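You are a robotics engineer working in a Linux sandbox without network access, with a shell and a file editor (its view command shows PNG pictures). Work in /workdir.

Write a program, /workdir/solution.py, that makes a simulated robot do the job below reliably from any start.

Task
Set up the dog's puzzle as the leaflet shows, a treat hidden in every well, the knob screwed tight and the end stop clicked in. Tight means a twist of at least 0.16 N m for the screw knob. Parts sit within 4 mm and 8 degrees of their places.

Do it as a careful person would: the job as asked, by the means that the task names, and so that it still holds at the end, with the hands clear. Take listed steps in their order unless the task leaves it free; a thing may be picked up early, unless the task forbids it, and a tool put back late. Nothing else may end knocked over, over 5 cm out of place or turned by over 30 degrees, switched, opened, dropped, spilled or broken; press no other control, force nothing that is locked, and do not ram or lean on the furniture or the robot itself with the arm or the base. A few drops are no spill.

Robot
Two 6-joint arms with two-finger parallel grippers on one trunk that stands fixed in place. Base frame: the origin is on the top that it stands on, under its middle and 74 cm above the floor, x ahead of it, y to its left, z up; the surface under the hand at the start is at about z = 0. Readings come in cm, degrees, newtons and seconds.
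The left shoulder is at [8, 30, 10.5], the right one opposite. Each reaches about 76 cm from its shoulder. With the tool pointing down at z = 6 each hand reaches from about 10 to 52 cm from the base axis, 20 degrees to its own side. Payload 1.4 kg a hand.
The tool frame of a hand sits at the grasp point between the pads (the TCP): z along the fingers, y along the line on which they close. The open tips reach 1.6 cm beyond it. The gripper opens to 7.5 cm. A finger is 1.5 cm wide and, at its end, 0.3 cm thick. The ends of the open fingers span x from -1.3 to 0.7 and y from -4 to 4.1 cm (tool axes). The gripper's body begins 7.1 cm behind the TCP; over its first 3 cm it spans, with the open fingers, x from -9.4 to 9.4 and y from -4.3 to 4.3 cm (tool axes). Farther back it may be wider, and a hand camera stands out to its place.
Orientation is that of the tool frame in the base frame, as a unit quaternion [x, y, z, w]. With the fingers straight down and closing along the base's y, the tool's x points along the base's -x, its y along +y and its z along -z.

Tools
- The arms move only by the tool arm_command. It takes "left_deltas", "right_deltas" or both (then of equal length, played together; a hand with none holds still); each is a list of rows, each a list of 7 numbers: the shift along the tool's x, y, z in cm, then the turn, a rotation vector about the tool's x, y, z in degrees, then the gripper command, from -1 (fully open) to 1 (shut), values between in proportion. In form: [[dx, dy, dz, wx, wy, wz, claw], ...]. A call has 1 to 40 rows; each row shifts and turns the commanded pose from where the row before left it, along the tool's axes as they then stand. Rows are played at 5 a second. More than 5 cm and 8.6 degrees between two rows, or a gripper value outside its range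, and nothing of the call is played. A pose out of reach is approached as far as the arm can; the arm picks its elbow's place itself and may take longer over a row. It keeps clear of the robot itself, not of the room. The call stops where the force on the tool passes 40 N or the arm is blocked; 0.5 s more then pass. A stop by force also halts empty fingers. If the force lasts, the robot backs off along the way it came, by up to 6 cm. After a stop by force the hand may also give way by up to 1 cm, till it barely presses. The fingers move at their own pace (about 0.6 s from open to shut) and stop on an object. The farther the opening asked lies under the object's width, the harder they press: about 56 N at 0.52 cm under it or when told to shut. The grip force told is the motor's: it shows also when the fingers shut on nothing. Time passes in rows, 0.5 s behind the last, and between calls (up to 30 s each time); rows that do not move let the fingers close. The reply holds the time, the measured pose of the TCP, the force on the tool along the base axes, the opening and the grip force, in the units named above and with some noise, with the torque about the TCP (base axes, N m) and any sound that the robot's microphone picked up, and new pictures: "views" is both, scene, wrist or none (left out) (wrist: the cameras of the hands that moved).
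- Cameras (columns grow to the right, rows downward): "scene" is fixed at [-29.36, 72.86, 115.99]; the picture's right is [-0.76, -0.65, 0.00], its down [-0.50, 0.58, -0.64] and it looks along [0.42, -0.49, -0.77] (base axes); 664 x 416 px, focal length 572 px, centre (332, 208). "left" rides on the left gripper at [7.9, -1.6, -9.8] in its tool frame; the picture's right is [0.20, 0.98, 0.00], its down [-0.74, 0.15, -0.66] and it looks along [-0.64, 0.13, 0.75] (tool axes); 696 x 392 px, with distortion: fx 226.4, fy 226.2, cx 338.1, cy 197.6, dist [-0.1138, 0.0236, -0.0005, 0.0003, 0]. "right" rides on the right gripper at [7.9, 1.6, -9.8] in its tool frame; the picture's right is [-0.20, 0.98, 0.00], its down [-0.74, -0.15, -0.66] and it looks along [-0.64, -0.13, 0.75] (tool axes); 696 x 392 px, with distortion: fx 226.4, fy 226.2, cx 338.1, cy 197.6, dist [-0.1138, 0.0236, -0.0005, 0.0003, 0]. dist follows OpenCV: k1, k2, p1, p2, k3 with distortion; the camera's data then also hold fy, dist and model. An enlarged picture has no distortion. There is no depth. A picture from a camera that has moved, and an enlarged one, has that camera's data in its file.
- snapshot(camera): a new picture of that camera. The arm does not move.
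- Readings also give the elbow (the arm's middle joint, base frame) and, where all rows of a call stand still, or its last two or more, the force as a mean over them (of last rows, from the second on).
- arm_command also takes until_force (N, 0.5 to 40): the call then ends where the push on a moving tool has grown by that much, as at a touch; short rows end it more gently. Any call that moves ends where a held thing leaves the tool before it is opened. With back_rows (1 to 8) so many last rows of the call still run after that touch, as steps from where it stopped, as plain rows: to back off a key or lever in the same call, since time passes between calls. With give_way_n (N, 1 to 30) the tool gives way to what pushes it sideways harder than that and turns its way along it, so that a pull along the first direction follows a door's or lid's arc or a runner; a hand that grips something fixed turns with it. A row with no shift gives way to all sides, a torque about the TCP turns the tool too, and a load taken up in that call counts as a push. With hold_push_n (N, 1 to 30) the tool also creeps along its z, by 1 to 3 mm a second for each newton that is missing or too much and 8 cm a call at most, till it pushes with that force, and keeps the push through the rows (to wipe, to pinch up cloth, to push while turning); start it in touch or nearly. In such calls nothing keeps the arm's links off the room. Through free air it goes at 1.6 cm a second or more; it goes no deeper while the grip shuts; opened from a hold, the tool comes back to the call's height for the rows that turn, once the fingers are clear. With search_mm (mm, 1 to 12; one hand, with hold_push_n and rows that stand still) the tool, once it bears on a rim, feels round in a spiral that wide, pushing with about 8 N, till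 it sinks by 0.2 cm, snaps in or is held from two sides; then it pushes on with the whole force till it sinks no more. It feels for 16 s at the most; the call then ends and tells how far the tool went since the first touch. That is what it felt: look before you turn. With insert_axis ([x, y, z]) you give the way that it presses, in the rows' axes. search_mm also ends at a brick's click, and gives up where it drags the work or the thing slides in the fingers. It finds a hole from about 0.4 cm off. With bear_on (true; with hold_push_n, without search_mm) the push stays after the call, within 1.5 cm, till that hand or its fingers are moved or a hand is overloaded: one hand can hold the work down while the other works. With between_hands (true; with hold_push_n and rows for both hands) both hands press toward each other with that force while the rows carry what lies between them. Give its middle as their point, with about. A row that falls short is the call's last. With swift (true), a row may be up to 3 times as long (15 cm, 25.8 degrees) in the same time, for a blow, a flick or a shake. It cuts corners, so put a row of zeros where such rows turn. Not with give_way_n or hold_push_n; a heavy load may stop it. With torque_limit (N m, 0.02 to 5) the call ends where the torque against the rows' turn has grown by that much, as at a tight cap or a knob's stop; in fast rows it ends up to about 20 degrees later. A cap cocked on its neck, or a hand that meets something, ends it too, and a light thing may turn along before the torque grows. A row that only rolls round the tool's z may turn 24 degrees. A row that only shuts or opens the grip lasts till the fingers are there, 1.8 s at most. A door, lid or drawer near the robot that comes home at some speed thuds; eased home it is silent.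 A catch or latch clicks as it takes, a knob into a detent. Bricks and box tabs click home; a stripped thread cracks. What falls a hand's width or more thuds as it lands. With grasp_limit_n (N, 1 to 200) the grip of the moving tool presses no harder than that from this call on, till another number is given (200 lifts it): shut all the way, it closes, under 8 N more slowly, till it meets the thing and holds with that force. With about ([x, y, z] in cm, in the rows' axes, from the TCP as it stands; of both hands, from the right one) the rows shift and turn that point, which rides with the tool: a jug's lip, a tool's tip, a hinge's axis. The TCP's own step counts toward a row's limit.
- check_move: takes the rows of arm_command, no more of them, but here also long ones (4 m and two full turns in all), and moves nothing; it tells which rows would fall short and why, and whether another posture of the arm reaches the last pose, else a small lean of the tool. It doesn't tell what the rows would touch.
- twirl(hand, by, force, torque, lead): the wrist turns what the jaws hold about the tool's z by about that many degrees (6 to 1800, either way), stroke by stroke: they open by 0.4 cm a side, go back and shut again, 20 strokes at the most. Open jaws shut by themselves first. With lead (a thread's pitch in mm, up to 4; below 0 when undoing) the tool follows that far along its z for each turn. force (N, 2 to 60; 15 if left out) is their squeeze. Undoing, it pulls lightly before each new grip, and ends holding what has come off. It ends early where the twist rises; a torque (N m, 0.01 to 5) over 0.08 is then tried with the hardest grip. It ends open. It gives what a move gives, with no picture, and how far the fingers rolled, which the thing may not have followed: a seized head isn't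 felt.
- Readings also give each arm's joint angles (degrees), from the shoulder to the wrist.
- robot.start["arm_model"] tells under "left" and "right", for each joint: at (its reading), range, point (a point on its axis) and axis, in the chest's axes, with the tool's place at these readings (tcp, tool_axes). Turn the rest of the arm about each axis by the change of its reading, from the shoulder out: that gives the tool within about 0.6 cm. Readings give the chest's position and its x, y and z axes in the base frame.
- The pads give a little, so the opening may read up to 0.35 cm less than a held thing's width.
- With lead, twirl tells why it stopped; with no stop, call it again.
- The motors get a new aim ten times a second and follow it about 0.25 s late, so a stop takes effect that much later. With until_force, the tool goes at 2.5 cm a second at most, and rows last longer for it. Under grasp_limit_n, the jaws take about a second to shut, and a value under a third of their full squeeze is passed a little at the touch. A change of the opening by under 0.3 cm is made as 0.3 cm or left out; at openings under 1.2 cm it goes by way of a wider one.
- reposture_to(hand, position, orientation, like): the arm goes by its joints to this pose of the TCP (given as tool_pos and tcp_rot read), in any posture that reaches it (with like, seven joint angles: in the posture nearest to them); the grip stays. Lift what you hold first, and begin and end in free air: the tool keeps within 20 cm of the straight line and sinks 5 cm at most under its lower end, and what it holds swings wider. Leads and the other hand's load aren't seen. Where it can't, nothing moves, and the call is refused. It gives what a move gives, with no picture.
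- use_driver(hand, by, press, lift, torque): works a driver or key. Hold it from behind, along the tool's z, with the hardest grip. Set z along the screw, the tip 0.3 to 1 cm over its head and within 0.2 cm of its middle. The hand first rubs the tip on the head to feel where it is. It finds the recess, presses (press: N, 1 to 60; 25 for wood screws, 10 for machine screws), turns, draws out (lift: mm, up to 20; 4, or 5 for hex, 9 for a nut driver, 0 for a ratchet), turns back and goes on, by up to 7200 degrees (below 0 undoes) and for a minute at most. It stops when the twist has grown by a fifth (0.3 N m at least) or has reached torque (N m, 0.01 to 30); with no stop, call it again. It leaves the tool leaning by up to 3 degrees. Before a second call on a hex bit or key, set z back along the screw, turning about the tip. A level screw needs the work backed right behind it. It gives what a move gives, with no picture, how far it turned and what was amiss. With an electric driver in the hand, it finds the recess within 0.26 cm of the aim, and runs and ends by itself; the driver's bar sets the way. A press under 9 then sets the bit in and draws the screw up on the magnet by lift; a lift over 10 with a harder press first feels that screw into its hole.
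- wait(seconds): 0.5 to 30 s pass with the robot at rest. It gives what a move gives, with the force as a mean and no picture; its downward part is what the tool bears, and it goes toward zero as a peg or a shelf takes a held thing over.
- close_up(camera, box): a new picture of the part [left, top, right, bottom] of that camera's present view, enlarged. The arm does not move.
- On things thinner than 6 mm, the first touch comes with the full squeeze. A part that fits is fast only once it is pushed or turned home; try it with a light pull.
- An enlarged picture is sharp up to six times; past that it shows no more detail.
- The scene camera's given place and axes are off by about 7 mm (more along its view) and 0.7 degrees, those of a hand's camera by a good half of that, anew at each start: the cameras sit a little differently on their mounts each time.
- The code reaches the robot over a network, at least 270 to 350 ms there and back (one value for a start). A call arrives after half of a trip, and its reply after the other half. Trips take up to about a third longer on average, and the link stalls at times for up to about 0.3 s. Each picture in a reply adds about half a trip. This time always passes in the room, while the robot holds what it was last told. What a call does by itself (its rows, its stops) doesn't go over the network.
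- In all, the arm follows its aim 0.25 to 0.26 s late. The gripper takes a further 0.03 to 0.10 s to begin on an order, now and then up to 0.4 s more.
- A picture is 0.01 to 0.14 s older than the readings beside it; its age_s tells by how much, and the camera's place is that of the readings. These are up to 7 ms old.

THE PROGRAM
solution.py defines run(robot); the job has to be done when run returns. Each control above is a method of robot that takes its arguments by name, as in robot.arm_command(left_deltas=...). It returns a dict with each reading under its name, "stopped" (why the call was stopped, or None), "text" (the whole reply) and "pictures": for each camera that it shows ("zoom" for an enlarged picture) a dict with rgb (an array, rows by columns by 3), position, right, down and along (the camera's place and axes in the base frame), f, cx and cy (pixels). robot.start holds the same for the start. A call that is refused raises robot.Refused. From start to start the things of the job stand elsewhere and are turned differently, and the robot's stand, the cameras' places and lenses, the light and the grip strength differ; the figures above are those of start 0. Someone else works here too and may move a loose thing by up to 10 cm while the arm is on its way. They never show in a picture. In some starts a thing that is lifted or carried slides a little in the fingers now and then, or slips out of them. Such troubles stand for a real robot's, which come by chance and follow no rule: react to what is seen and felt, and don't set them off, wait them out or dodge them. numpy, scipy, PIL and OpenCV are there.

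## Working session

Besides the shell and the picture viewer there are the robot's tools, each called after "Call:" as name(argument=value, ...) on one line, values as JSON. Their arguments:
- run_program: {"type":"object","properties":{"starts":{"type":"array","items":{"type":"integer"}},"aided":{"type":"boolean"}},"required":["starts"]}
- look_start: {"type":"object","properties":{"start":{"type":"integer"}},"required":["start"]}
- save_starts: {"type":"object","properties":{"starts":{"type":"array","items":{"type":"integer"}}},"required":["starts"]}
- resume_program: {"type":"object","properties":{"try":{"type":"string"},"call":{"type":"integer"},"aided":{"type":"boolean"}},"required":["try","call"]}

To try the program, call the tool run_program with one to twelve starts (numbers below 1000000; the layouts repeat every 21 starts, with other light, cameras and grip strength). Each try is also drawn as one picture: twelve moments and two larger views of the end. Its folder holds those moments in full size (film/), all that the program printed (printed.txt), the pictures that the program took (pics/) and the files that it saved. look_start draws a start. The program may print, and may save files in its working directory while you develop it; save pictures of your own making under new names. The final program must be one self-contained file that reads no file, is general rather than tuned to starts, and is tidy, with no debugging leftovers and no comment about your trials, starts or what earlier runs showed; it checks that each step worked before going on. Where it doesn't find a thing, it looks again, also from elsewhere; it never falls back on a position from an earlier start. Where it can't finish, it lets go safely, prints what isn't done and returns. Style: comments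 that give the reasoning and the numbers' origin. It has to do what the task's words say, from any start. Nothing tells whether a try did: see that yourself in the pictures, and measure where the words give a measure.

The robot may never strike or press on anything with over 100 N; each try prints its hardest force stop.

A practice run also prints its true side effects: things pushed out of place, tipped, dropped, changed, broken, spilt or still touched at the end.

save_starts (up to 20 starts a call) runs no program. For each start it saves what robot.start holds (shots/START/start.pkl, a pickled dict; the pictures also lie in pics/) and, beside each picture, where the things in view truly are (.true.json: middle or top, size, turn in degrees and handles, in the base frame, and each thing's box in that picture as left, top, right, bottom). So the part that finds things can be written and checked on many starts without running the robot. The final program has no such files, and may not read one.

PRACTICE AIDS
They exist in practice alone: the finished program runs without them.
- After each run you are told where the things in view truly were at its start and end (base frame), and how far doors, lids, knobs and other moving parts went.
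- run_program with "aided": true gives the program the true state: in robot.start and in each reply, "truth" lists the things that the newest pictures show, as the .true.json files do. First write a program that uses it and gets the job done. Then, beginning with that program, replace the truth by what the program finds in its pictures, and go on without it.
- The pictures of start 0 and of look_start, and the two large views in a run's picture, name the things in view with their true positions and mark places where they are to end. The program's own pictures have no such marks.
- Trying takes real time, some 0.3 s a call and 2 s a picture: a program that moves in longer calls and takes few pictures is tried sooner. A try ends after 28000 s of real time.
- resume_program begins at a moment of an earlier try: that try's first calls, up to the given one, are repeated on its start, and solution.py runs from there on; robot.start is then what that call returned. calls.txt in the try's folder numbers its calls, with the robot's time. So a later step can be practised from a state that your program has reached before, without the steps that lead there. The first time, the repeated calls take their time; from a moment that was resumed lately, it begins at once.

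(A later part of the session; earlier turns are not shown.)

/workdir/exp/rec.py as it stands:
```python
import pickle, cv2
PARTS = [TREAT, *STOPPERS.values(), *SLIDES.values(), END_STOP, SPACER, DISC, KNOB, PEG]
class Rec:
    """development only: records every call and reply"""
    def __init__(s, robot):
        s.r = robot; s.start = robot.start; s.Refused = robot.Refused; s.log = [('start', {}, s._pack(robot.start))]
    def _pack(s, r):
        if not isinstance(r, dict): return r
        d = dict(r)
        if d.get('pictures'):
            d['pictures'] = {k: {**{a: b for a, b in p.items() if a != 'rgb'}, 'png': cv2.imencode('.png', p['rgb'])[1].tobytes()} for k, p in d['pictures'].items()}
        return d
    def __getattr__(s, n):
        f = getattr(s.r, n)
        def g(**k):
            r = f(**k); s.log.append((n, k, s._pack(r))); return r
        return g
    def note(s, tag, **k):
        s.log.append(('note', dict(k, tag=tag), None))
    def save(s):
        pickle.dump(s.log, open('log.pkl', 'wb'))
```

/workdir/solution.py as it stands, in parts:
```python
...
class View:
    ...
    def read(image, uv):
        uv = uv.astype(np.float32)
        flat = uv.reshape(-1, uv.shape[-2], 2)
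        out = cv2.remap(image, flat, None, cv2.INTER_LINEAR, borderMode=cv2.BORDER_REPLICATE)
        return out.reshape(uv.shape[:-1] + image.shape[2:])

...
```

Call:
run_program(starts=[21,24,25,28,29,30,38,40])

```text
start 21: the program ran to its end; ended at 1358 s after 580 calls; force stops 0; side effects: none; picture: runs/030_start21/film.png
truly, at the start (base frame, cm): dog puzzle board middle [29.1, 3.5, 3.9], turned -89.0 degrees; bone shaped treat middle [30.9, -21.6, 1.1], turned -15.0 degrees; bone shaped treat middle [29.8, -26.4, 1.1], turned -9.0 degrees; bone shaped treat middle [28.7, -31.1, 1.1], turned -17.0 degrees; bone shaped treat middle [27.6, -35.9, 1.1], turned -21.0 degrees; bone shaped treat middle [36.2, -22.8, 1.1], turned -5.0 degrees; bone shaped treat middle [35.1, -27.6, 1.1], turned -12.0 degrees; bone shaped treat middle [33.9, -32.4, 1.1], turned -11.0 degrees; bone shaped treat middle [32.8, -37.1, 1.1], turned -12.0 degrees; red stopper middle [4.3, -10.3, 2.0], turned 16.0 degrees; green stopper middle [42.9, -47.4, 2.0], turned -100.0 degrees; yellow stopper middle [45.5, -32.0, 2.0], turned -9.0 degrees; blue slide middle [54.2, 30.8, 1.6], turned 80.0 degrees; orange slide middle [46.7, 46.1, 1.6], turned 177.0 degrees; spacer ring middle [46.4, -4.9, 2.3], turned -92.0 degrees; puzzle disc middle [22.9, 34.9, 1.4], turned 143.0 degrees
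truly, at the end (base frame, cm): dog puzzle board middle [29.2, 3.5, 3.9], turned -90.0 degrees; red stopper middle [34.5, 0.5, 4.7], turned 78.0 degrees; green stopper middle [34.4, -5.9, 4.7], turned 36.0 degrees; yellow stopper middle [34.5, -12.1, 4.7], turned -8.0 degrees; blue slide middle [24.4, -0.5, 4.9], turned -90.0 degrees; orange slide middle [24.5, -5.9, 4.9], turned 90.0 degrees; puzzle disc middle [29.0, 13.3, 5.2], turned -90.0 degrees; locking peg middle [31.8, 8.6, 4.5], turned 101.0 degrees; screw knob middle [29.1, 13.3, 7.7], turned -108.0 degrees; end stop middle [24.6, -10.8, 4.2], turned 32.0 degrees; biscuit tray middle [31.9, -29.4, 0.5], turned -103.0 degrees
The puzzle is set up.

start 24: the program ran to its end; ended at 1288 s after 562 calls; force stops 0; side effects: none; picture: runs/030_start24/film.png
truly, at the start (base frame, cm): dog puzzle board middle [28.5, -15.0, 3.9], turned -90.0 degrees; bone shaped treat middle [21.8, -40.6, 1.1], turned -2.0 degrees; bone shaped treat middle [21.8, -45.5, 1.1], turned 4.0 degrees; bone shaped treat middle [21.8, -50.4, 1.1], turned -4.0 degrees; bone shaped treat middle [21.8, -55.3, 1.1], turned -8.0 degrees; bone shaped treat middle [27.2, -40.6, 1.1], turned 8.0 degrees; bone shaped treat middle [27.2, -45.5, 1.1], turned 1.0 degrees; bone shaped treat middle [27.2, -50.4, 1.1], turned 3.0 degrees; bone shaped treat middle [27.2, -55.3, 1.1], turned 1.0 degrees; red stopper middle [44.5, -37.0, 2.0], turned 170.0 degrees; green stopper middle [46.8, -56.0, 2.0], turned 146.0 degrees; yellow stopper middle [8.3, -50.5, 2.0], turned 53.0 degrees; blue slide middle [45.8, 0.5, 1.6], turned -88.0 degrees; orange slide middle [55.4, 18.7, 1.6], turned -87.0 degrees; spacer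 ring middle [43.7, -19.1, 2.3], turned -93.0 degrees; puzzle disc middle [22.5, 19.8, 1.4], turned -27.0 degrees
truly, at the end (base frame, cm): dog puzzle board middle [28.5, -15.0, 3.9], turned -90.0 degrees; red stopper middle [33.6, -18.0, 4.7], turned -173.0 degrees; green stopper middle [33.8, -24.3, 4.7], turned -169.0 degrees; yellow stopper middle [33.7, -30.6, 4.7], turned 132.0 degrees; blue slide middle [23.8, -19.0, 4.9], turned -90.0 degrees; orange slide middle [23.8, -24.4, 4.9], turned 90.0 degrees; puzzle disc middle [28.5, -5.1, 5.2], turned -91.0 degrees; locking peg middle [31.2, -9.9, 4.5], turned 59.0 degrees; screw knob middle [28.5, -5.2, 7.7], turned 108.0 degrees; end stop middle [23.8, -29.2, 4.2], turned 142.0 degrees; biscuit tray middle [24.5, -48.0, 0.5], turned -90.0 degrees
The puzzle is set up.

start 25: the program ran to its end; ended at 1352 s after 551 calls; force stops 0; side effects: none; picture: runs/030_start25/film.png
truly, at the start (base frame, cm): dog puzzle board middle [22.4, -20.3, 3.9], turned -89.0 degrees; bone shaped treat middle [17.3, -45.4, 1.1], turned -2.0 degrees; bone shaped treat middle [17.3, -50.3, 1.1], turned 4.0 degrees; bone shaped treat middle [17.3, -55.2, 1.1], turned -4.0 degrees; bone shaped treat middle [17.3, -60.1, 1.1], turned -7.0 degrees; bone shaped treat middle [22.7, -50.3, 1.1], turned 1.0 degrees; bone shaped treat middle [22.7, -55.2, 1.1], turned 3.0 degrees; bone shaped treat middle [22.7, -60.1, 1.1], turned 1.0 degrees; red stopper middle [-0.8, -45.2, 2.0], turned -44.0 degrees; green stopper middle [40.5, -37.5, 2.0], turned -32.0 degrees; yellow stopper middle [33.6, -71.4, 2.0], turned -141.0 degrees; blue slide middle [40.3, 0.9, 1.6], turned 156.0 degrees; orange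 slide middle [49.9, 12.5, 1.6], turned -59.0 degrees; spacer ring middle [42.0, -19.6, 2.3], turned -72.0 degrees; puzzle disc middle [17.1, 12.0, 1.4], turned 64.0 degrees; locking peg middle [38.6, -25.8, 2.3], turned 51.0 degrees
truly, at the end (base frame, cm): dog puzzle board middle [22.4, -20.3, 3.9], turned -89.0 degrees; red stopper middle [27.6, -23.3, 4.7], turned 65.0 degrees; green stopper middle [27.7, -29.6, 4.7], turned 23.0 degrees; yellow stopper middle [27.8, -35.9, 4.7], turned -104.0 degrees; blue slide middle [17.8, -24.4, 4.9], turned 91.0 degrees; orange slide middle [17.9, -29.8, 4.9], turned -89.0 degrees; spacer ring middle [22.2, -10.5, 3.6], turned -107.0 degrees; puzzle disc middle [22.2, -10.5, 5.2], turned -90.0 degrees; locking peg middle [25.0, -15.2, 4.5], turned 34.0 degrees; screw knob middle [22.2, -10.5, 7.7], turned 145.0 degrees; end stop middle [17.9, -34.6, 4.2], turned 146.0 degrees; biscuit tray middle [20.0, -52.6, 0.5], turned -90.0 degrees
The puzzle is set up.

start 28: the program ran to its end; ended at 1317 s after 559 calls; force stops 0; side effects: none; picture: runs/030_start28/film.png
truly, at the start (base frame, cm): dog puzzle board middle [25.2, -11.2, 3.9], turned -87.0 degrees; bone shaped treat middle [17.8, -41.0, 1.1], turned -27.0 degrees; bone shaped treat middle [15.7, -45.5, 1.1], turned -21.0 degrees; bone shaped treat middle [13.6, -49.9, 1.1], turned -29.0 degrees; bone shaped treat middle [11.5, -54.3, 1.1], turned -33.0 degrees; bone shaped treat middle [22.7, -43.4, 1.1], turned -17.0 degrees; bone shaped treat middle [20.6, -47.8, 1.1], turned -24.0 degrees; bone shaped treat middle [18.5, -52.2, 1.1], turned -23.0 degrees; bone shaped treat middle [16.4, -56.6, 1.1], turned -24.0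 degrees; red stopper middle [48.6, -46.9, 2.0], turned -177.0 degrees; green stopper middle [34.1, -43.2, 2.0], turned 47.0 degrees; yellow stopper middle [45.3, -55.1, 2.0], turned -143.0 degrees; blue slide middle [59.5, 17.0, 1.6], turned 78.0 degrees; orange slide middle [44.9, 2.9, 1.6], turned 96.0 degrees; spacer ring middle [41.2, -16.8, 2.3], turned -94.0 degrees; puzzle disc middle [26.5, 23.8, 1.4], turned -28.0 degrees
truly, at the end (base frame, cm): dog puzzle board middle [25.2, -11.2, 3.9], turned -87.0 degrees; red stopper middle [30.7, -13.9, 4.7], turned -121.0 degrees; green stopper middle [30.9, -20.2, 4.7], turned 86.0 degrees; yellow stopper middle [31.3, -26.5, 4.7], turned -95.0 degrees; blue slide middle [20.7, -15.5, 4.9], turned -87.0 degrees; orange slide middle [21.0, -20.8, 4.9], turned 93.0 degrees; puzzle disc middle [24.6, -1.4, 5.2], turned -88.0 degrees; locking peg middle [27.6, -6.0, 4.5], turned -87.0 degrees; screw knob middle [24.7, -1.4, 7.7], turned -140.0 degrees; end stop middle [21.3, -25.7, 4.2], turned -101.0 degrees; biscuit tray middle [17.1, -48.8, 0.5], turned -115.0 degrees
The puzzle is set up.

start 29: the program ran to its end; ended at 1353 s after 558 calls; force stops 1, the hardest at 40 N; side effects: none; picture: runs/030_start29/film.png
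truly, at the start (base frame, cm): dog puzzle board middle [29.0, -13.8, 3.9], turned -93.0 degrees; bone shaped treat middle [20.1, -40.2, 1.1], turned 4.0 degrees; bone shaped treat middle [20.6, -45.0, 1.1], turned 9.0 degrees; bone shaped treat middle [21.1, -49.9, 1.1], turned 1.0 degrees; bone shaped treat middle [21.5, -54.8, 1.1], turned -2.0 degrees; bone shaped treat middle [25.5, -39.7, 1.1], turned 14.0 degrees; bone shaped treat middle [26.0, -44.5, 1.1], turned 6.0 degrees; bone shaped treat middle [26.4, -49.4, 1.1], turned 8.0 degrees; bone shaped treat middle [26.9, -54.3, 1.1], turned 7.0 degrees; red stopper middle [36.1, -67.0, 2.0], turned 134.0 degrees; green stopper middle [48.1, -49.6, 2.0], turned 98.0 degrees; yellow stopper middle [6.3, -44.4, 2.0], turned -7.0 degrees; blue slide middle [49.1, 14.8, 1.6], turned 6.0 degrees; orange slide middle [42.8, 24.1, 1.6], turned 10.0 degrees; spacer ring middle [44.1, -18.7, 2.3], turned -94.0 degrees; puzzle disc middle [21.6, 18.4, 1.4], turned -176.0 degrees
truly, at the end (base frame, cm): dog puzzle board middle [29.0, -13.8, 3.9], turned -93.0 degrees; red stopper middle [34.0, -17.0, 4.7], turned -147.0 degrees; green stopper middle [33.8, -23.4, 4.7], turned 95.0 degrees; yellow stopper middle [33.4, -29.6, 4.7], turned 116.0 degrees; blue slide middle [24.0, -17.6, 4.9], turned -93.0 degrees; orange slide middle [23.8, -22.9, 4.9], turned -93.0 degrees; puzzle disc middle [29.6, -4.0, 5.2], turned -93.0 degrees; locking peg middle [32.1, -9.0, 4.5], turned 123.0 degrees; screw knob middle [29.5, -4.1, 7.7], turned 177.0 degrees; end stop middle [23.5, -27.8, 4.2], turned -8.0 degrees; biscuit tray middle [23.5, -47.2, 0.5], turned -85.0 degrees
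The puzzle is set up.

start 30: the program ran to its end; ended at 1288 s after 556 calls; force stops 0; side effects: none; picture: runs/030_start30/film.png
truly, at the start (base frame, cm): dog puzzle board middle [28.5, 25.0, 3.9], turned -86.0 degrees; bone shaped treat middle [22.6, 0.0, 1.1], turned -2.0 degrees; bone shaped treat middle [22.6, -4.9, 1.1], turned 3.0 degrees; bone shaped treat middle [22.5, -9.8, 1.1], turned -4.0 degrees; bone shaped treat middle [22.5, -14.7, 1.1], turned -8.0 degrees; bone shaped treat middle [28.0, -0.1, 1.1], turned 8.0 degrees; bone shaped treat middle [28.0, -5.0, 1.1], turned 1.0 degrees; bone shaped treat middle [27.9, -9.9, 1.1], turned 2.0 degrees; bone shaped treat middle [27.9, -14.8, 1.1], turned 1.0 degrees; red stopper middle [46.4, -5.3, 2.0], turned -122.0 degrees; green stopper middle [11.1, 3.9, 2.0], turned 26.0 degrees; yellow stopper middle [30.5, -24.7, 2.0], turned -71.0 degrees; blue slide middle [49.0, 52.3, 1.6], turned -80.0 degrees; orange slide middle [40.3, 51.0, 1.6], turned -56.0 degrees; spacer ring middle [43.4, 23.2, 2.3], turned -91.0 degrees; puzzle disc middle [19.9, 64.9, 1.4], turned -42.0 degrees
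truly, at the end (base frame, cm): dog puzzle board middle [28.5, 25.1, 3.9], turned -86.0 degrees; red stopper middle [33.9, 22.4, 4.7], turned -99.0 degrees; green stopper middle [34.3, 16.1, 4.7], turned 41.0 degrees; yellow stopper middle [34.7, 9.9, 4.7], turned -30.0 degrees; blue slide middle [24.1, 20.8, 4.9], turned -86.0 degrees; orange slide middle [24.4, 15.4, 4.9], turned -86.0 degrees; puzzle disc middle [27.9, 34.9, 5.2], turned -85.0 degrees; locking peg middle [31.0, 30.3, 4.5], turned -57.0 degrees; screw knob middle [27.9, 34.8, 7.7], turned -105.0 degrees; end stop middle [24.7, 10.5, 4.2], turned -104.0 degrees; top frame middle [0.8, -84.0, 0.6], turned -90.0 degrees; birdfeeder roof middle [18.5, -86.5, 3.3], turned -90.0 degrees
The puzzle is set up.

start 38: the program ran to its end; ended at 1359 s after 551 calls; force stops 0; side effects: none; picture: runs/030_start38/film.png
truly, at the start (base frame, cm): dog puzzle board middle [22.7, -16.0, 3.9], turned -88.0 degrees; bone shaped treat middle [20.3, -44.2, 1.1], turned -17.0 degrees; bone shaped treat middle [19.0, -48.9, 1.1], turned -11.0 degrees; bone shaped treat middle [17.7, -53.6, 1.1], turned -19.0 degrees; bone shaped treat middle [16.5, -58.4, 1.1], turned -22.0 degrees; bone shaped treat middle [25.5, -45.6, 1.1], turned -7.0 degrees; bone shaped treat middle [24.2, -50.3, 1.1], turned -14.0 degrees; bone shaped treat middle [22.9, -55.0, 1.1], turned -12.0 degrees; bone shaped treat middle [21.7, -59.8, 1.1], turned -14.0 degrees; red stopper middle [49.0, -62.3, 2.0], turned 28.0 degrees; green stopper middle [36.1, -43.6, 2.0], turned 139.0 degrees; yellow stopper middle [54.7, -43.8, 2.0], turned 25.0 degrees; blue slide middle [45.9, 5.8, 1.6], turned 7.0 degrees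; orange slide middle [51.3, 19.8, 1.6], turned -71.0 degrees; spacer ring middle [39.1, -24.2, 2.3], turned -119.0 degrees; puzzle disc middle [16.5, 15.5, 1.4], turned 82.0 degrees
truly, at the end (base frame, cm): dog puzzle board middle [22.7, -16.0, 3.9], turned -88.0 degrees; red stopper middle [28.1, -18.7, 4.7], turned 83.0 degrees; green stopper middle [28.2, -25.1, 4.7], turned 168.0 degrees; yellow stopper middle [28.5, -31.4, 4.7], turned 28.0 degrees; blue slide middle [18.2, -20.1, 4.9], turned -88.0 degrees; orange slide middle [18.3, -25.5, 4.9], turned 92.0 degrees; puzzle disc middle [22.3, -6.1, 5.2], turned -87.0 degrees; locking peg middle [25.3, -10.8, 4.5], turned 37.0 degrees; screw knob middle [22.3, -6.2, 7.7], turned 39.0 degrees; end stop middle [18.5, -30.4, 4.2], turned 149.0 degrees; biscuit tray middle [21.0, -52.0, 0.5], turned -105.0 degrees
The puzzle is set up.

start 40: the program ran to its end; ended at 1305 s after 558 calls; force stops 0; side effects: none; picture: runs/030_start40/film.png
truly, at the start (base frame, cm): dog puzzle board middle [29.5, 15.7, 3.9], turned -92.0 degrees; bone shaped treat middle [26.2, -10.9, 1.1], turned 7.0 degrees; bone shaped treat middle [26.9, -15.7, 1.1], turned 13.0 degrees; bone shaped treat middle [27.7, -20.5, 1.1], turned 5.0 degrees; bone shaped treat middle [28.5, -25.4, 1.1], turned 2.0 degrees; bone shaped treat middle [31.5, -10.0, 1.1], turned 18.0 degrees; bone shaped treat middle [32.3, -14.8, 1.1], turned 10.0 degrees; bone shaped treat middle [33.0, -19.7, 1.1], turned 12.0 degrees; bone shaped treat middle [33.8, -24.5, 1.1], turned 10.0 degrees; red stopper middle [41.2, -34.7, 2.0], turned -101.0 degrees; green stopper middle [54.9, -17.6, 2.0], turned 39.0 degrees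; yellow stopper middle [19.9, -39.3, 2.0], turned -138.0 degrees; blue slide middle [36.3, 42.5, 1.6], turned -96.0 degrees; orange slide middle [45.3, 43.4, 1.6], turned -21.0 degrees; spacer ring middle [46.7, 7.1, 2.3], turned -89.0 degrees; puzzle disc middle [17.9, 47.3, 1.4], turned -39.0 degrees
truly, at the end (base frame, cm): dog puzzle board middle [29.5, 15.7, 3.9], turned -92.0 degrees; red stopper middle [34.6, 12.5, 4.7], turned -43.0 degrees; green stopper middle [34.3, 6.2, 4.7], turned 72.0 degrees; yellow stopper middle [34.1, -0.1, 4.7], turned -3.0 degrees; blue slide middle [24.7, 11.9, 4.9], turned 88.0 degrees; orange slide middle [24.4, 6.5, 4.9], turned -92.0 degrees; puzzle disc middle [29.8, 25.6, 5.2], turned -93.0 degrees; locking peg middle [32.4, 20.7, 4.5], turned 15.0 degrees; screw knob middle [29.8, 25.5, 7.7], turned 178.0 degrees; end stop middle [24.2, 1.7, 4.2], turned -113.0 degrees; top frame middle [0.8, -94.0, 0.6], turned -90.0 degrees; biscuit tray middle [30.0, -17.7, 0.5], turned -81.0 degrees
The puzzle is set up.
```

```bash
cd /workdir; for s in 21 24 25 28 29 30 38 40; do echo "== $s: $(grep -c 'SEAT.*True' runs/030_start$s/dbg.txt) seated, $(grep -c 'SEAT.*False' runs/030_start$s/dbg.txt) not; $(grep 'tighten True' runs/030_start$s/dbg.txt | cut -c1-60); $(grep END runs/030_start$s/dbg.txt)"; grep "SETBACK\|passed its limit\|SEAT.*False" runs/030_start$s/dbg.txt | cut -c1-150; grep -o "'heard': '[^']*'" runs/030_start$s/dbg.txt | sort | uniq -c; done; grep -B12 -A8 "SAID.*passed its limit" runs/030_start29/dbg.txt | cut -c1-170
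```

```text
== 21: 21 seated, 0 not; [544 1306]     tighten True twist 0.39 lag 3.0 gap 3.08; [580 1358] END cpu 149
      1 'heard': 'snap'
== 24: 21 seated, 0 not; [526 1232]     tighten True twist 0.51 lag 3.9 gap 3.07; [562 1288] END cpu 158
[141 370] SETBACK it isn't where it was
      1 'heard': 'snap'
== 25: 21 seated, 0 not; [513 1290]     tighten True twist 0.49 lag 3.0 gap 3.12; [551 1352] END cpu 180
[308 731] SETBACK it isn't where it was
      1 'heard': 'snap'
== 28: 21 seated, 0 not; [519 1248]     tighten True twist 0.5 lag 3.2 gap 3.04; [559 1317] END cpu 151
      1 'heard': 'snap'
== 29: 21 seated, 0 not; [518 1284]     tighten True twist 0.46 lag 3.6 gap 3.09; [558 1353] END cpu 152
[200 486]     SAID {'stopped': 'stopped in row 2 (right hand): the force on the tool passed its limit at 40 N (the readings are from after the stop); 
[388 892] SETBACK stopped in row 11 (left hand): the held thing left the tool; the commanded pose is now the measured one
      1 'heard': 'snap'
== 30: 21 seated, 0 not; [521 1236]     tighten True twist 0.4 lag 2.4 gap 3.09; [556 1288] END cpu 173
[233 567] SETBACK it isn't between the fingers
      1 'heard': 'snap'
== 38: 21 seated, 0 not; [514 1291]     tighten True twist 0.41 lag 2.7 gap 3.07; [551 1358] END cpu 145
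      1 'heard': 'snap'
== 40: 21 seated, 0 not; [519 1246]     tighten True twist 0.41 lag 2.8 gap 3.06; [558 1304] END cpu 149
      1 'heard': 'snap'
[185 458]   plan treat [ 26.4 -54.4   0.4] tilt 0 ('right', 'cost 2.1 lean 0') None
[186 462]     align [-0.02 -0.01 -0.03]
[188 466]     grip (0, 4) gap 1.84 force 5.3
[191 473]     update 175/190 surprise 1.0 [ 0.03  0.02 -0.03 -0.02 -0.03 -0.02]
[192 473]     see_board None
[192 473]     measure #24 treat 73/91 step [ 0.26 -0.06 -0.26 -0.23 -2.34 -0.18] z 5.11 vs truth None
[192 473]     blend [ 0.11 -0.02 -0.03 -0.04 -0.47 -0.18] surprise 8.2
[196 480]     align [ 0.01  0.01 -0.08]
[197 481]     sink to 2.40 got 2.44 off [0.02 0.01] F [-0. -1.  2.] gap 1.84
[197 481]     RIM treat 3.3 missed 0 IN [-0.01  0.02]
[198 483]     sink to 1.70 got 1.72 off [0.05 0.01] F [-1.  1.  3.] gap 1.84
[198 483]     release at [15.58  5.26  1.72] [-1.  1.  3.]
[200 486]     SAID {'stopped': 'stopped in row 2 (right hand): the force on the tool passed its limit at 40 N (the readings are from after the stop); the commanded pose i
[201 487]     grip (2.24,) gap 2.14 force 0.0
[203 489]     update 177/191 surprise 1.6 [-0.03 -0.02  0.02 -0.02  0.01  0.01]
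[204 489]     see_board None
[204 489]     measure #25 treat 71/84 step [-0.03 -0.09 -0.11  0.86  1.88  0.27] z 1.14 vs truth None
[204 489]     blend [-0.   -0.1  -0.05  0.55  1.19  0.23] surprise 1.5
[204 489]     SEAT treat in well 8 True [0.   0.1  0.05 0.55 1.19 0.23]
[204 489] GOAL red stopper
[204 489]   plan red stopper [ 35.4 -66.9  -0. ] tilt 0 ('right', 'cost 1.1 lean 12') None
```

View /workdir/runs/030_start29/film.png

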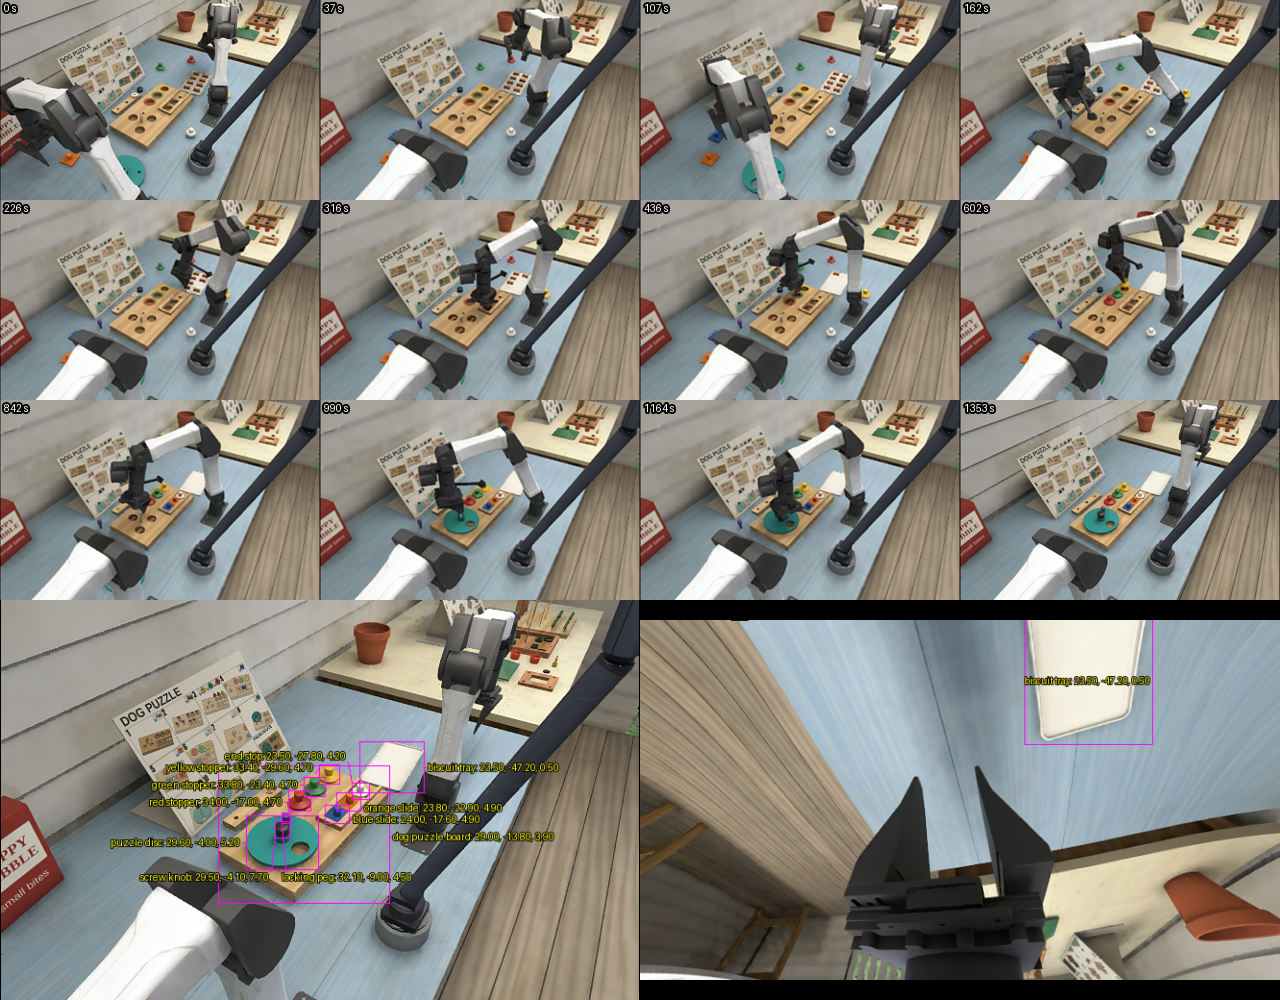

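```bash
cd /workdir && cat tools/build.sh && tools/build.sh && wc -l solution.py && diff solution.py /tmp/solution_final_030.py && echo same && python -c "import ast;ast.parse(open('solution.py').read())" && grep -n "open(\|trace\|dbg\|pickle\|truth" solution.py | head
```

```text
#!/bin/bash
# build.sh [experiment file]: concatenates the sources (and recorder + experiment) into solution.py
cd /workdir
if [ -z "$1" ]; then cat src/*.py > solution.py; else cat src/*.py exp/rec.py "$@" > solution.py; fi
python3 -m py_compile solution.py
2470 solution.py
same
1927:        """Retrace the last few postures: out of a tight place, the way in is known to be open."""
```

```bash
cd /workdir && sed -n 1,420p solution.py
```

```text
"""Sets up the dog's puzzle in the leaflet's order: a treat in each of the eight wells, the three
stoppers, the two slides, the end stop, the spacer ring, the disc, the screw knob and the locking peg.

The holes leave about a millimetre of play, while the arms' readings are millimetres and degrees off.
So every position comes from the hand cameras: the shapes of the board and the parts are fitted to
the pictures' edges, and each view of the board also teaches a filter where the arms truly are.
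Each part is measured where it lies, again in the fingers, and once more in its place. A step that
goes wrong is tried anew from whatever the cameras then show.
"""

import itertools
import re
from contextlib import suppress
from dataclasses import dataclass, replace
from functools import cache, cached_property, lru_cache, partial

import cv2
import numpy as np
from scipy.spatial import ConvexHull
from scipy.spatial.transform import Rotation


# ---------------------------------------------------------------------------
# Geometry. Lengths are cm, angles degrees, poses 4 x 4 matrices.
# ---------------------------------------------------------------------------

def rx(a):
    c, s = np.cos(np.radians(a)), np.sin(np.radians(a))
    return np.array([[1, 0, 0], [0, c, -s], [0, s, c]])


def ry(a):
    c, s = np.cos(np.radians(a)), np.sin(np.radians(a))
    return np.array([[c, 0, s], [0, 1, 0], [-s, 0, c]])


def rz(a):
    c, s = np.cos(np.radians(a)), np.sin(np.radians(a))
    return np.array([[c, -s, 0], [s, c, 0], [0, 0, 1]])


def pose(R=None, p=(0, 0, 0)):
    T = np.eye(4)
    T[:3, 3] = p
    if R is not None:
        T[:3, :3] = R
    return T


def shift(x=0.0, y=0.0, z=0.0):
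    return pose(None, (x, y, z))


def inv(T):
    return pose(T[:3, :3].T, -T[:3, :3].T @ T[:3, 3])


def apply(T, points):
    return np.asarray(points, float) @ T[:3, :3].T + T[:3, 3]


def from_step(x):
    """The pose of a step [shift, rotation vector], as in a row of arm_command."""
    return pose(cv2.Rodrigues(np.radians(np.asarray(x[3:6], float)))[0], x[:3])


def to_step(T):
    return np.r_[T[:3, 3], Rotation.from_matrix(T[:3, :3]).as_rotvec(degrees=True)]


def adjoint(T):
    """Carries a small step made in the frame T into the frame that T is given in."""
    R, (x, y, z) = T[:3, :3], np.radians(T[:3, 3])
    return np.block([[R, np.array([[0, -z, y], [z, 0, -x], [-y, x, 0]]) @ R],
                     [np.zeros((3, 3)), R]])


def spread(*sigmas):
    return np.diag(np.square(np.array(sigmas, float)))


def norm(v):
    return np.linalg.norm(v, axis=-1)


def unit(v):
    return v / np.maximum(norm(v), 1e-9)[..., None]


def wrap(angle, period=360.0):
    return (angle + period / 2) % period - period / 2


def bearing(v):
    return np.degrees(np.arctan2(v[1], v[0]))


def yaw_of(T):
    return bearing(T[:2, 0])


def lean_of(T):
    return np.degrees(np.arccos(np.clip(T[2, 2], -1, 1)))


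def ring(radius, z, centre=(0, 0), n=48):
    a = np.arange(n) * 2 * np.pi / n
    return np.c_[centre[0] + radius * np.cos(a), centre[1] + radius * np.sin(a), np.full(n, z)]


def turned(*profile, centre=(0, 0), n=48):
    """The corners of a convex turned piece, from its (radius, height) pairs."""
    return np.vstack([ring(r, z, centre, n) for r, z in profile])


def block(xs, ys, zs):
    return np.array(list(itertools.product(xs, ys, zs)), float)


def inside(points, piece):
    """Which points lie within a convex piece."""
    planes = ConvexHull(piece).equations
    return (points @ planes[:, :3].T + planes[:, 3]).max(1) < 0


def off_line(points, a, b):
    """The least distance of any of the points from the stretch between a and b."""
    along = np.clip((points - a) @ (b - a) / norm(b - a) ** 2, 0, 1)
    return norm(points - a - along[:, None] * (b - a)).min()


def between(a, b, step):
    """From a to b in even steps of at most `step` in any coordinate, without a itself."""
    n = int(np.abs(b - a).max() / step) + 1
    return [a + (b - a) * (k + 1) / n for k in range(n)]


# ---------------------------------------------------------------------------
# The puzzle's measures, from fitting these shapes to close-ups (good to about 0.03 cm).
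# The board's frame lies on the table under its middle, x toward the channel's open end;
# a part's frame lies under its foot.
# ---------------------------------------------------------------------------

TOP = 3.3
WELL_RADIUS, WELL_FLOOR = 2.09, 1.25
POST = np.array([-9.8, 0.0])
SHOULDER, POST_TIP, PITCH = 6.62, 7.9, 0.125
CHANNEL_Y, RAIL_TOP, LIP_TOP, CHANNEL_MOUTH = -4.7, 4.2, 4.6, 15.6
DISC_WELLS = [POST + 4.7 * rz(a)[:2, 0] for a in (90, 210, 330)]
RING_WELLS = {c: np.array([3.0 + 6.3 * i, 5.2]) for i, c in enumerate(('red', 'green', 'yellow'))}
SLIDE_WELLS = [np.array([4.0, CHANNEL_Y]), np.array([9.45, CHANNEL_Y])]
WELLS = DISC_WELLS + SLIDE_WELLS + list(RING_WELLS.values())
STOP_HOLE = np.array([14.25, CHANNEL_Y])
SMALL_HOLE = 5.5 * rz(30)[:2, 0]
PEG_HOLE = POST + SMALL_HOLE

SLAB = block((-19, 19), (-10, 10), (0, TOP))
FITTINGS = [block((0.4, 1.27), CHANNEL_Y + np.array([-3.4, 3.4]), (TOP, LIP_TOP)),
            turned((0.6, TOP), (0.6, SHOULDER), centre=POST, n=12),
            turned((0.4, SHOULDER), (0.4, POST_TIP), centre=POST, n=12)]
for side in (-1, 1):
    FITTINGS += [block((1.27, 19), CHANNEL_Y + side * np.array([2.58, 3.4]), (TOP, RAIL_TOP)),
                 block((1.27, 12.2), CHANNEL_Y + side * np.array([1.97, 3.4]), (RAIL_TOP, LIP_TOP))]

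RACK_TOP, TRAY_FLOOR, TRAY_RIM = 2.0, 0.4, 0.9


def rod(radius, foot, top, bevel=0.0, centre=(0, 0), n=48):
    """A cylinder whose upper edge is rounded by `bevel`."""
    edge = [(radius - bevel * (1 - np.cos(a)), top - bevel * (1 - np.sin(a)))
            for a in np.linspace(0, np.pi / 2, 4 if bevel else 1)]
    return turned((radius, foot), *edge, centre=centre, n=n)


@dataclass(eq=False)
class Part:
    """A kind of loose part."""

    name: str
    colour: str
    pieces: list          # convex pieces, each as its corners
    width: float          # between the pads
    tips: float           # how far above its foot the fingertips hold it
    squeeze: float        # N
    let_go: float = 0.9   # how much the fingers open to leave it
    period: float = 0     # it looks the same after this turn; 0 if it is round
    flats: float = 0      # it can be gripped at every such turn; 0 if at any
    face: float = 0       # the height of its widest flat face, if that shows a sharp edge
    holes: tuple = ()     # radius, height and centre of each hole's upper rim
    perch: tuple = ()     # the colour of what it may lie on other than the table, and its foot's height there
    tumbles: tuple = ()   # the turns about x at which it can lie after a fall
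    rights: float = 0     # let go at this tilt, it falls back on its foot: half of what would tip it
    holds: tuple = ()     # the height and the width of each place where it can be gripped along x

    def __post_init__(self):
        self.corners = np.vstack(self.pieces)
        self.height = self.corners[:, 2].max()
        self.radius = norm(self.corners[:, :2]).max()

    def resting(self, R):
        """Its pose when it is turned by R and touches the plane z = 0."""
        return pose(R, [0, 0, -(self.corners @ R[2]).min()])


# The treat is a biscuit, so it is held with less than the 7 N that dent soft food.
TREAT = Part('treat', 'treat',
             [rod(0.51, 0, 1.35, centre=(x, y), n=20) for x in (-1.185, 1.185) for y in (-0.42, 0.42)]
             + [block((-1.185, 1.185), (-0.55, 0.55), (0, 1.35))],
             width=1.8, tips=0.6, squeeze=4, let_go=0.4, period=180, flats=180, face=1.35,
             perch=('white', TRAY_FLOOR), tumbles=(90,), rights=27, holds=((0.7, 3.4),))
STOPPERS = {c: Part(c + ' stopper', c,
                    [rod(1.95, 0, 0.6), rod(2.55, 0.62, 1.13), turned((2.3, 1.22), (0.9, 1.73)),
                     rod(0.9, 1.7, 2.73), rod(1.195, 2.73, 3.89, 0.2)],
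                    width=2.4, tips=2.3, squeeze=35, face=1.13,
                    tumbles=(117,), rights=37, holds=((3.2, 2.4), (0.9, 5.1))) for c in RING_WELLS}
SLIDES = {c: Part(c + ' slide', c,
                  [block((-2.67, 2.67), (-2.47, 2.47), (0.02, 0.79)), rod(0.89, 0.79, 3.2, 0.2)],
                  width=1.8, tips=1.3, squeeze=35, period=180, face=0.79,
                  tumbles=(125,), rights=45, holds=((0.4, 5.2),)) for c in ('blue', 'orange')}
END_STOP = Part('end stop', 'white', [rod(0.7, 0, 1.05), rod(2.0, 1.05, 1.93), rod(0.9, 1.93, 3.95, 0.2)],
                width=1.8, tips=2.2, squeeze=45, face=1.93, perch=('wood', RACK_TOP - 1.05),
                tumbles=(39, 120), rights=8, holds=((3.0, 1.8), (1.5, 4.0)))
SPACER = Part('spacer ring', 'white', [rod(1.6, 0, 0.5)], width=3.2, tips=0.08, squeeze=25, face=0.5,
              holes=((0.65, 0.5, (0, 0)),), perch=('wood', RACK_TOP))
DISC = Part('disc', 'teal', [rod(7.58, 0, 1.0, n=96), rod(1.5, 1.0, 2.8)], width=3.0, tips=1.25, squeeze=35,
            period=360, face=1.0, holes=((1.9, 1.0, (0, -4.7)), (0.59, 1.0, SMALL_HOLE), (0.65, 2.8, (0, 0))))
KNOB = Part('screw knob', 'black',
            [np.vstack([turned((1.6, 0), (1.6, 1.73), n=10), turned((0.9, 1.92), (0.1, 2.0), n=10)])],
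            width=3.05, tips=0.35, squeeze=15, period=36, flats=36,
            tumbles=(90,), rights=29, holds=((1.0, 3.1),))
PEG = Part('locking peg', 'purple',
           [rod(0.485, 0, 2.52), np.vstack([ring(0.75, 2.52), rod(0.895, 2.66, 4.6, 0.15)])],
           width=1.8, tips=2.9, squeeze=35, tumbles=(90,), rights=3, holds=((3.6, 1.8),))


@dataclass(eq=False)
class Goal:
    """Where a part belongs, in the board's frame."""

    part: Part
    spot: np.ndarray
    foot: float
    rims: tuple           # heights at which its foot can catch on the way down
    name: str = ''
    press: float = 0.3    # how far past its seat it is led; the arm gives about 1 cm to 8 N
    force: float = 0      # N, if it has to be pressed home after that

    def __post_init__(self):
        self.name = self.name or self.part.name
        self.pose = shift(*self.spot, self.foot)
        self.hover = max(self.rims[0] + 1.5, LIP_TOP + 0.8)
        # A slide is let into the channel's open end; all else goes straight down.
        self.entry = shift(CHANNEL_MOUTH, CHANNEL_Y, TOP) if self.part in SLIDES.values() else self.pose


# In the leaflet's order. It shows the treats lying along the board.
# Deep in a well the fingers would meet its rim, so a treat drops the last 0.45 cm.
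# The stoppers sit snug in their wells.
GOALS = [Goal(TREAT, well, WELL_FLOOR, (TOP,), f'treat in well {k + 1}', -0.45) for k, well in enumerate(WELLS)]
GOALS += [Goal(STOPPERS[colour], well, TOP - 0.6, (TOP,), press=2.0, force=15) for colour, well in RING_WELLS.items()]
GOALS += [Goal(part, well, TOP, (RAIL_TOP,)) for part, well in zip(SLIDES.values(), SLIDE_WELLS)]
GOALS += [Goal(END_STOP, STOP_HOLE, TOP - 1.05, (TOP,), force=30),
          Goal(SPACER, POST, TOP, (POST_TIP, SHOULDER)),
          Goal(DISC, POST, TOP + 0.5, (POST_TIP, SHOULDER)),
          Goal(KNOB, POST, SHOULDER, (POST_TIP,)),
          Goal(PEG, PEG_HOLE, TOP - 1.0, (TOP + 1.5, TOP), press=0.8)]


# ---------------------------------------------------------------------------
# The hand's measures in the tool frame, likewise from pictures.
# ---------------------------------------------------------------------------

TIP, FINGER_FRONT = 1.6, 0.7
PADS = np.array([-0.1, 0, 0.9])   # the middle of the stretch that grips
# A finger is a wedge. Its sections: z, x of the back edge, and thickness at the front.
FINGER = [(TIP, -0.39, 0.28), (0.6, -1.3, 0.456), (-1.13, -2.88, 0.75), (-5.25, -5.4, 2.45), (-6.1, -5.4, 2.45)]


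def fingers(gap):
    pieces = []
    for side in (-1, 1):
        cuts = [np.array([[back, 0, z], [back, 0.65 * thick, z], [FINGER_FRONT, 0, z], [FINGER_FRONT, thick, z]])
                for z, back, thick in FINGER]
        pieces += [(np.vstack(pair) + [0, gap / 2, 0]) * [1, side, 1] for pair in zip(cuts, cuts[1:])]
    return pieces


@cache
def finger_edges(gap):
    """Points a millimetre apart on the fingers' long edges."""
    return np.vstack([between(piece[k], piece[k + 4], 0.1) for piece in fingers(gap) for k in range(4)])


def hand_body(gap):
    """The gripper's plate and motor, and the carriages that the fingers ride on."""
    return [block((-9.4, 0.9), (-4.8, 4.8), (-9, -6.9)), turned((3, -9), (3, -16), centre=(-4.4, 0), n=12),
            *(block((-9.6, 0.9), (side * gap / 2, side * (gap / 2 + 2.7)), (-8, -5.9)) for side in (-1, 1))]


# The mast between the arms: a round foot, a joint, and a pole that leans back by 20 degrees.
# The robot's guard hardly keeps the hands off it, so joint and pole have 0.7 cm added.
MAST = [rod(5.4, 0, 4), rod(4.9, 4, 10.5)]
MAST += [np.vstack([ring(3.3, z + 5, (0.5 - 0.33 * (z - 11), 0)), ring(3.3, z + 5, (-15, 0))])
         for z in range(10, 45, 5)]
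# The plates under the mast and the arms, and the strip behind the mast, where no hand can work;
# each as its middle and half its size.
FOOTPRINT = [((0, 0), (5.4, 5.4)), ((4.8, 30), (3.6, 10)), ((4.8, -30), (3.6, 10)), ((-15, 0), (10, 30))]

# ---------------------------------------------------------------------------
# Seeing: colours, outlines, and fitting a shape's pose to a picture's edges.
# ---------------------------------------------------------------------------

# Each colour as log(R/G), log(B/G) and log(G), all relative to the table top,
# which takes out a camera's gain and cast; then how far it scatters along its
# hue's ray, across it and in brightness.
COLOURS = {
    'table': (0.00, 0.00, -0.05, 0.07, 0.07, 0.30),
    'white': (0.16, -0.13, 0.30, 0.07, 0.06, 0.20),
    'black': (0.10, -0.07, -1.30, 0.12, 0.10, 0.35),
    'wood': (0.32, -0.39, 0.00, 0.10, 0.06, 0.45),
    'shade': (0.43, -0.53, -0.75, 0.08, 0.06, 0.35),
    'treat': (0.60, -0.68, -0.45, 0.11, 0.06, 0.40),
    'orange': (0.78, -1.07, -0.35, 0.20, 0.08, 0.45),
    'yellow': (0.36, -1.20, 0.00, 0.28, 0.08, 0.45),
    'red': (1.08, -0.18, -0.85, 0.22, 0.09, 0.50),
    'green': (-0.55, -0.55, -0.30, 0.18, 0.08, 0.45),
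    'teal': (-0.68, -0.11, -0.20, 0.20, 0.07, 0.45),
    'blue': (-0.41, 0.43, -0.60, 0.13, 0.08, 0.45),
    'purple': (0.44, 0.57, -0.90, 0.16, 0.09, 0.50),
}
GREY = (0.16, -0.16, -0.30, 0.06, 0.05, 0.22)   # white in the shade


class View:
    """A picture with its camera. `told` is the camera's pose as the robot gives it, `pose` the
    best estimate; `blocked` are the pieces (camera frame) of the hand that stand in the way."""

    def __init__(self, picture, white=None):
        self.rgb = picture['rgb'].astype(np.float32)
        self.size = np.array(self.rgb.shape[1::-1])
        self.focal = np.array([picture['f'], picture.get('fy', picture['f'])])
        self.centre = np.array([picture['cx'], picture['cy']]) - 0.5
        self.dist = np.array(picture.get('dist', np.zeros(5)), float)
        axes = np.array([picture['right'], picture['down'], picture['along']], float).T
        self.told = pose(Rotation.from_matrix(axes).as_matrix(), picture['position'])
        self.pose = self.told
        self.white = self.table_colour() if white is None else white
        self.zoom = self.focal[0] / 226
        self.arm = None
        self.blocked = []
        self.sunk = None   # tells which points (base frame) the board hides

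    def pixels(self, P):
        """Pixels of points in the camera's frame; far outside for points behind it."""
        z = np.maximum(P[..., 2], 1e-3)
        x, y = np.clip(P[..., 0] / z, -9, 9), np.clip(P[..., 1] / z, -9, 9)
        k1, k2, p1, p2, _ = self.dist
        r = x * x + y * y
        gain = 1 + r * (k1 + r * k2)
        xy = np.stack([x * gain + 2 * p1 * x * y + p2 * (r + 2 * x * x),
                       y * gain + 2 * p2 * x * y + p1 * (r + 2 * y * y)], -1)
        return xy * self.focal + self.centre

    def project(self, P):
        return self.pixels(apply(inv(self.pose), P))

    def rays(self, uv):
        """Directions in the camera's frame, with z = 1."""
        uv = np.asarray(uv, float)
        ray = np.concatenate([(uv - self.centre) / self.focal, np.ones(uv.shape[:-1] + (1,))], -1)
        for _ in range(25 if self.dist.any() else 0):
            ray[..., :2] += 0.8 * (uv - self.pixels(ray)) / self.focal
        return ray

    def at_height(self, uv, z):
        d = self.rays(uv) @ self.pose[:3, :3].T
        return self.pose[:3, 3] + d * ((z - self.pose[2, 3]) / np.minimum(d[..., 2:], -1e-3))

    def shows(self, uv, margin=3):
        return ((uv >= margin) & (uv <= self.size - 1 - margin)).all(-1)

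    @staticmethod
    def read(image, uv):
        uv = uv.astype(np.float32)
        flat = uv.reshape(-1, uv.shape[-2], 2)
        out = cv2.remap(image, flat, None, cv2.INTER_LINEAR, borderMode=cv2.BORDER_REPLICATE)
        return out.reshape(uv.shape[:-1] + image.shape[2:])

    def table_colour(self):
        """The bluish half of the brighter pixels where the table should be."""
        x, y = np.meshgrid(np.arange(0, 55.0), np.arange(-60, 60.0))
        uv = self.project(np.c_[x.ravel(), y.ravel(), np.zeros(x.size)])
        uv = uv[self.shows(uv)].astype(int)
        rgb = self.rgb[uv[:, 1], uv[:, 0]] + 4
        rgb = rgb[rgb[:, 1] > np.percentile(rgb[:, 1], 30)]
        blueness = rgb[:, 2] / rgb[:, 0]
        return np.median(rgb[blueness >= np.percentile(blueness, 55)], 0)

    @property
    @lru_cache(maxsize=2)   # they take up 15 MB a picture
    def maps(self):
        """How well each pixel goes with each colour (0 to 1); 'dark' is falling log brightness."""
        log = np.log((cv2.GaussianBlur(self.rgb, (0, 0), 0.7) + 4) / self.white.astype(np.float32))
        a, b, g = log[..., 0] - log[..., 1], log[..., 2] - log[..., 1], log[..., 1]

        def score(ca, cb, cg, along, across, bright):
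            ua, ub = map(float, unit(np.array([ca + 1e-6, cb])))
            d = ((((a - ca) * ua + (b - cb) * ub) / along) ** 2
                 + (((a - ca) * ub - (b - cb) * ua) / across) ** 2 + ((g - cg) / bright) ** 2)
            return (1 + d / 8) ** -4

        scores, grey = {name: score(*colour) for name, colour in COLOURS.items()}, score(*GREY)
        total = sum(scores.values()) + 1e-5
        maps = {name: one / total for name, one in scores.items()}
        maps['pale'] = (scores['white'] + grey) / (total + grey)
        maps['wood'] += maps.pop('shade')
        maps['warm'] = maps['orange'] + maps['treat']
        maps['bright'] = 1.5 * g + 0.5 * (a + b)
        maps['dark'] = -maps['bright']
        return maps
```

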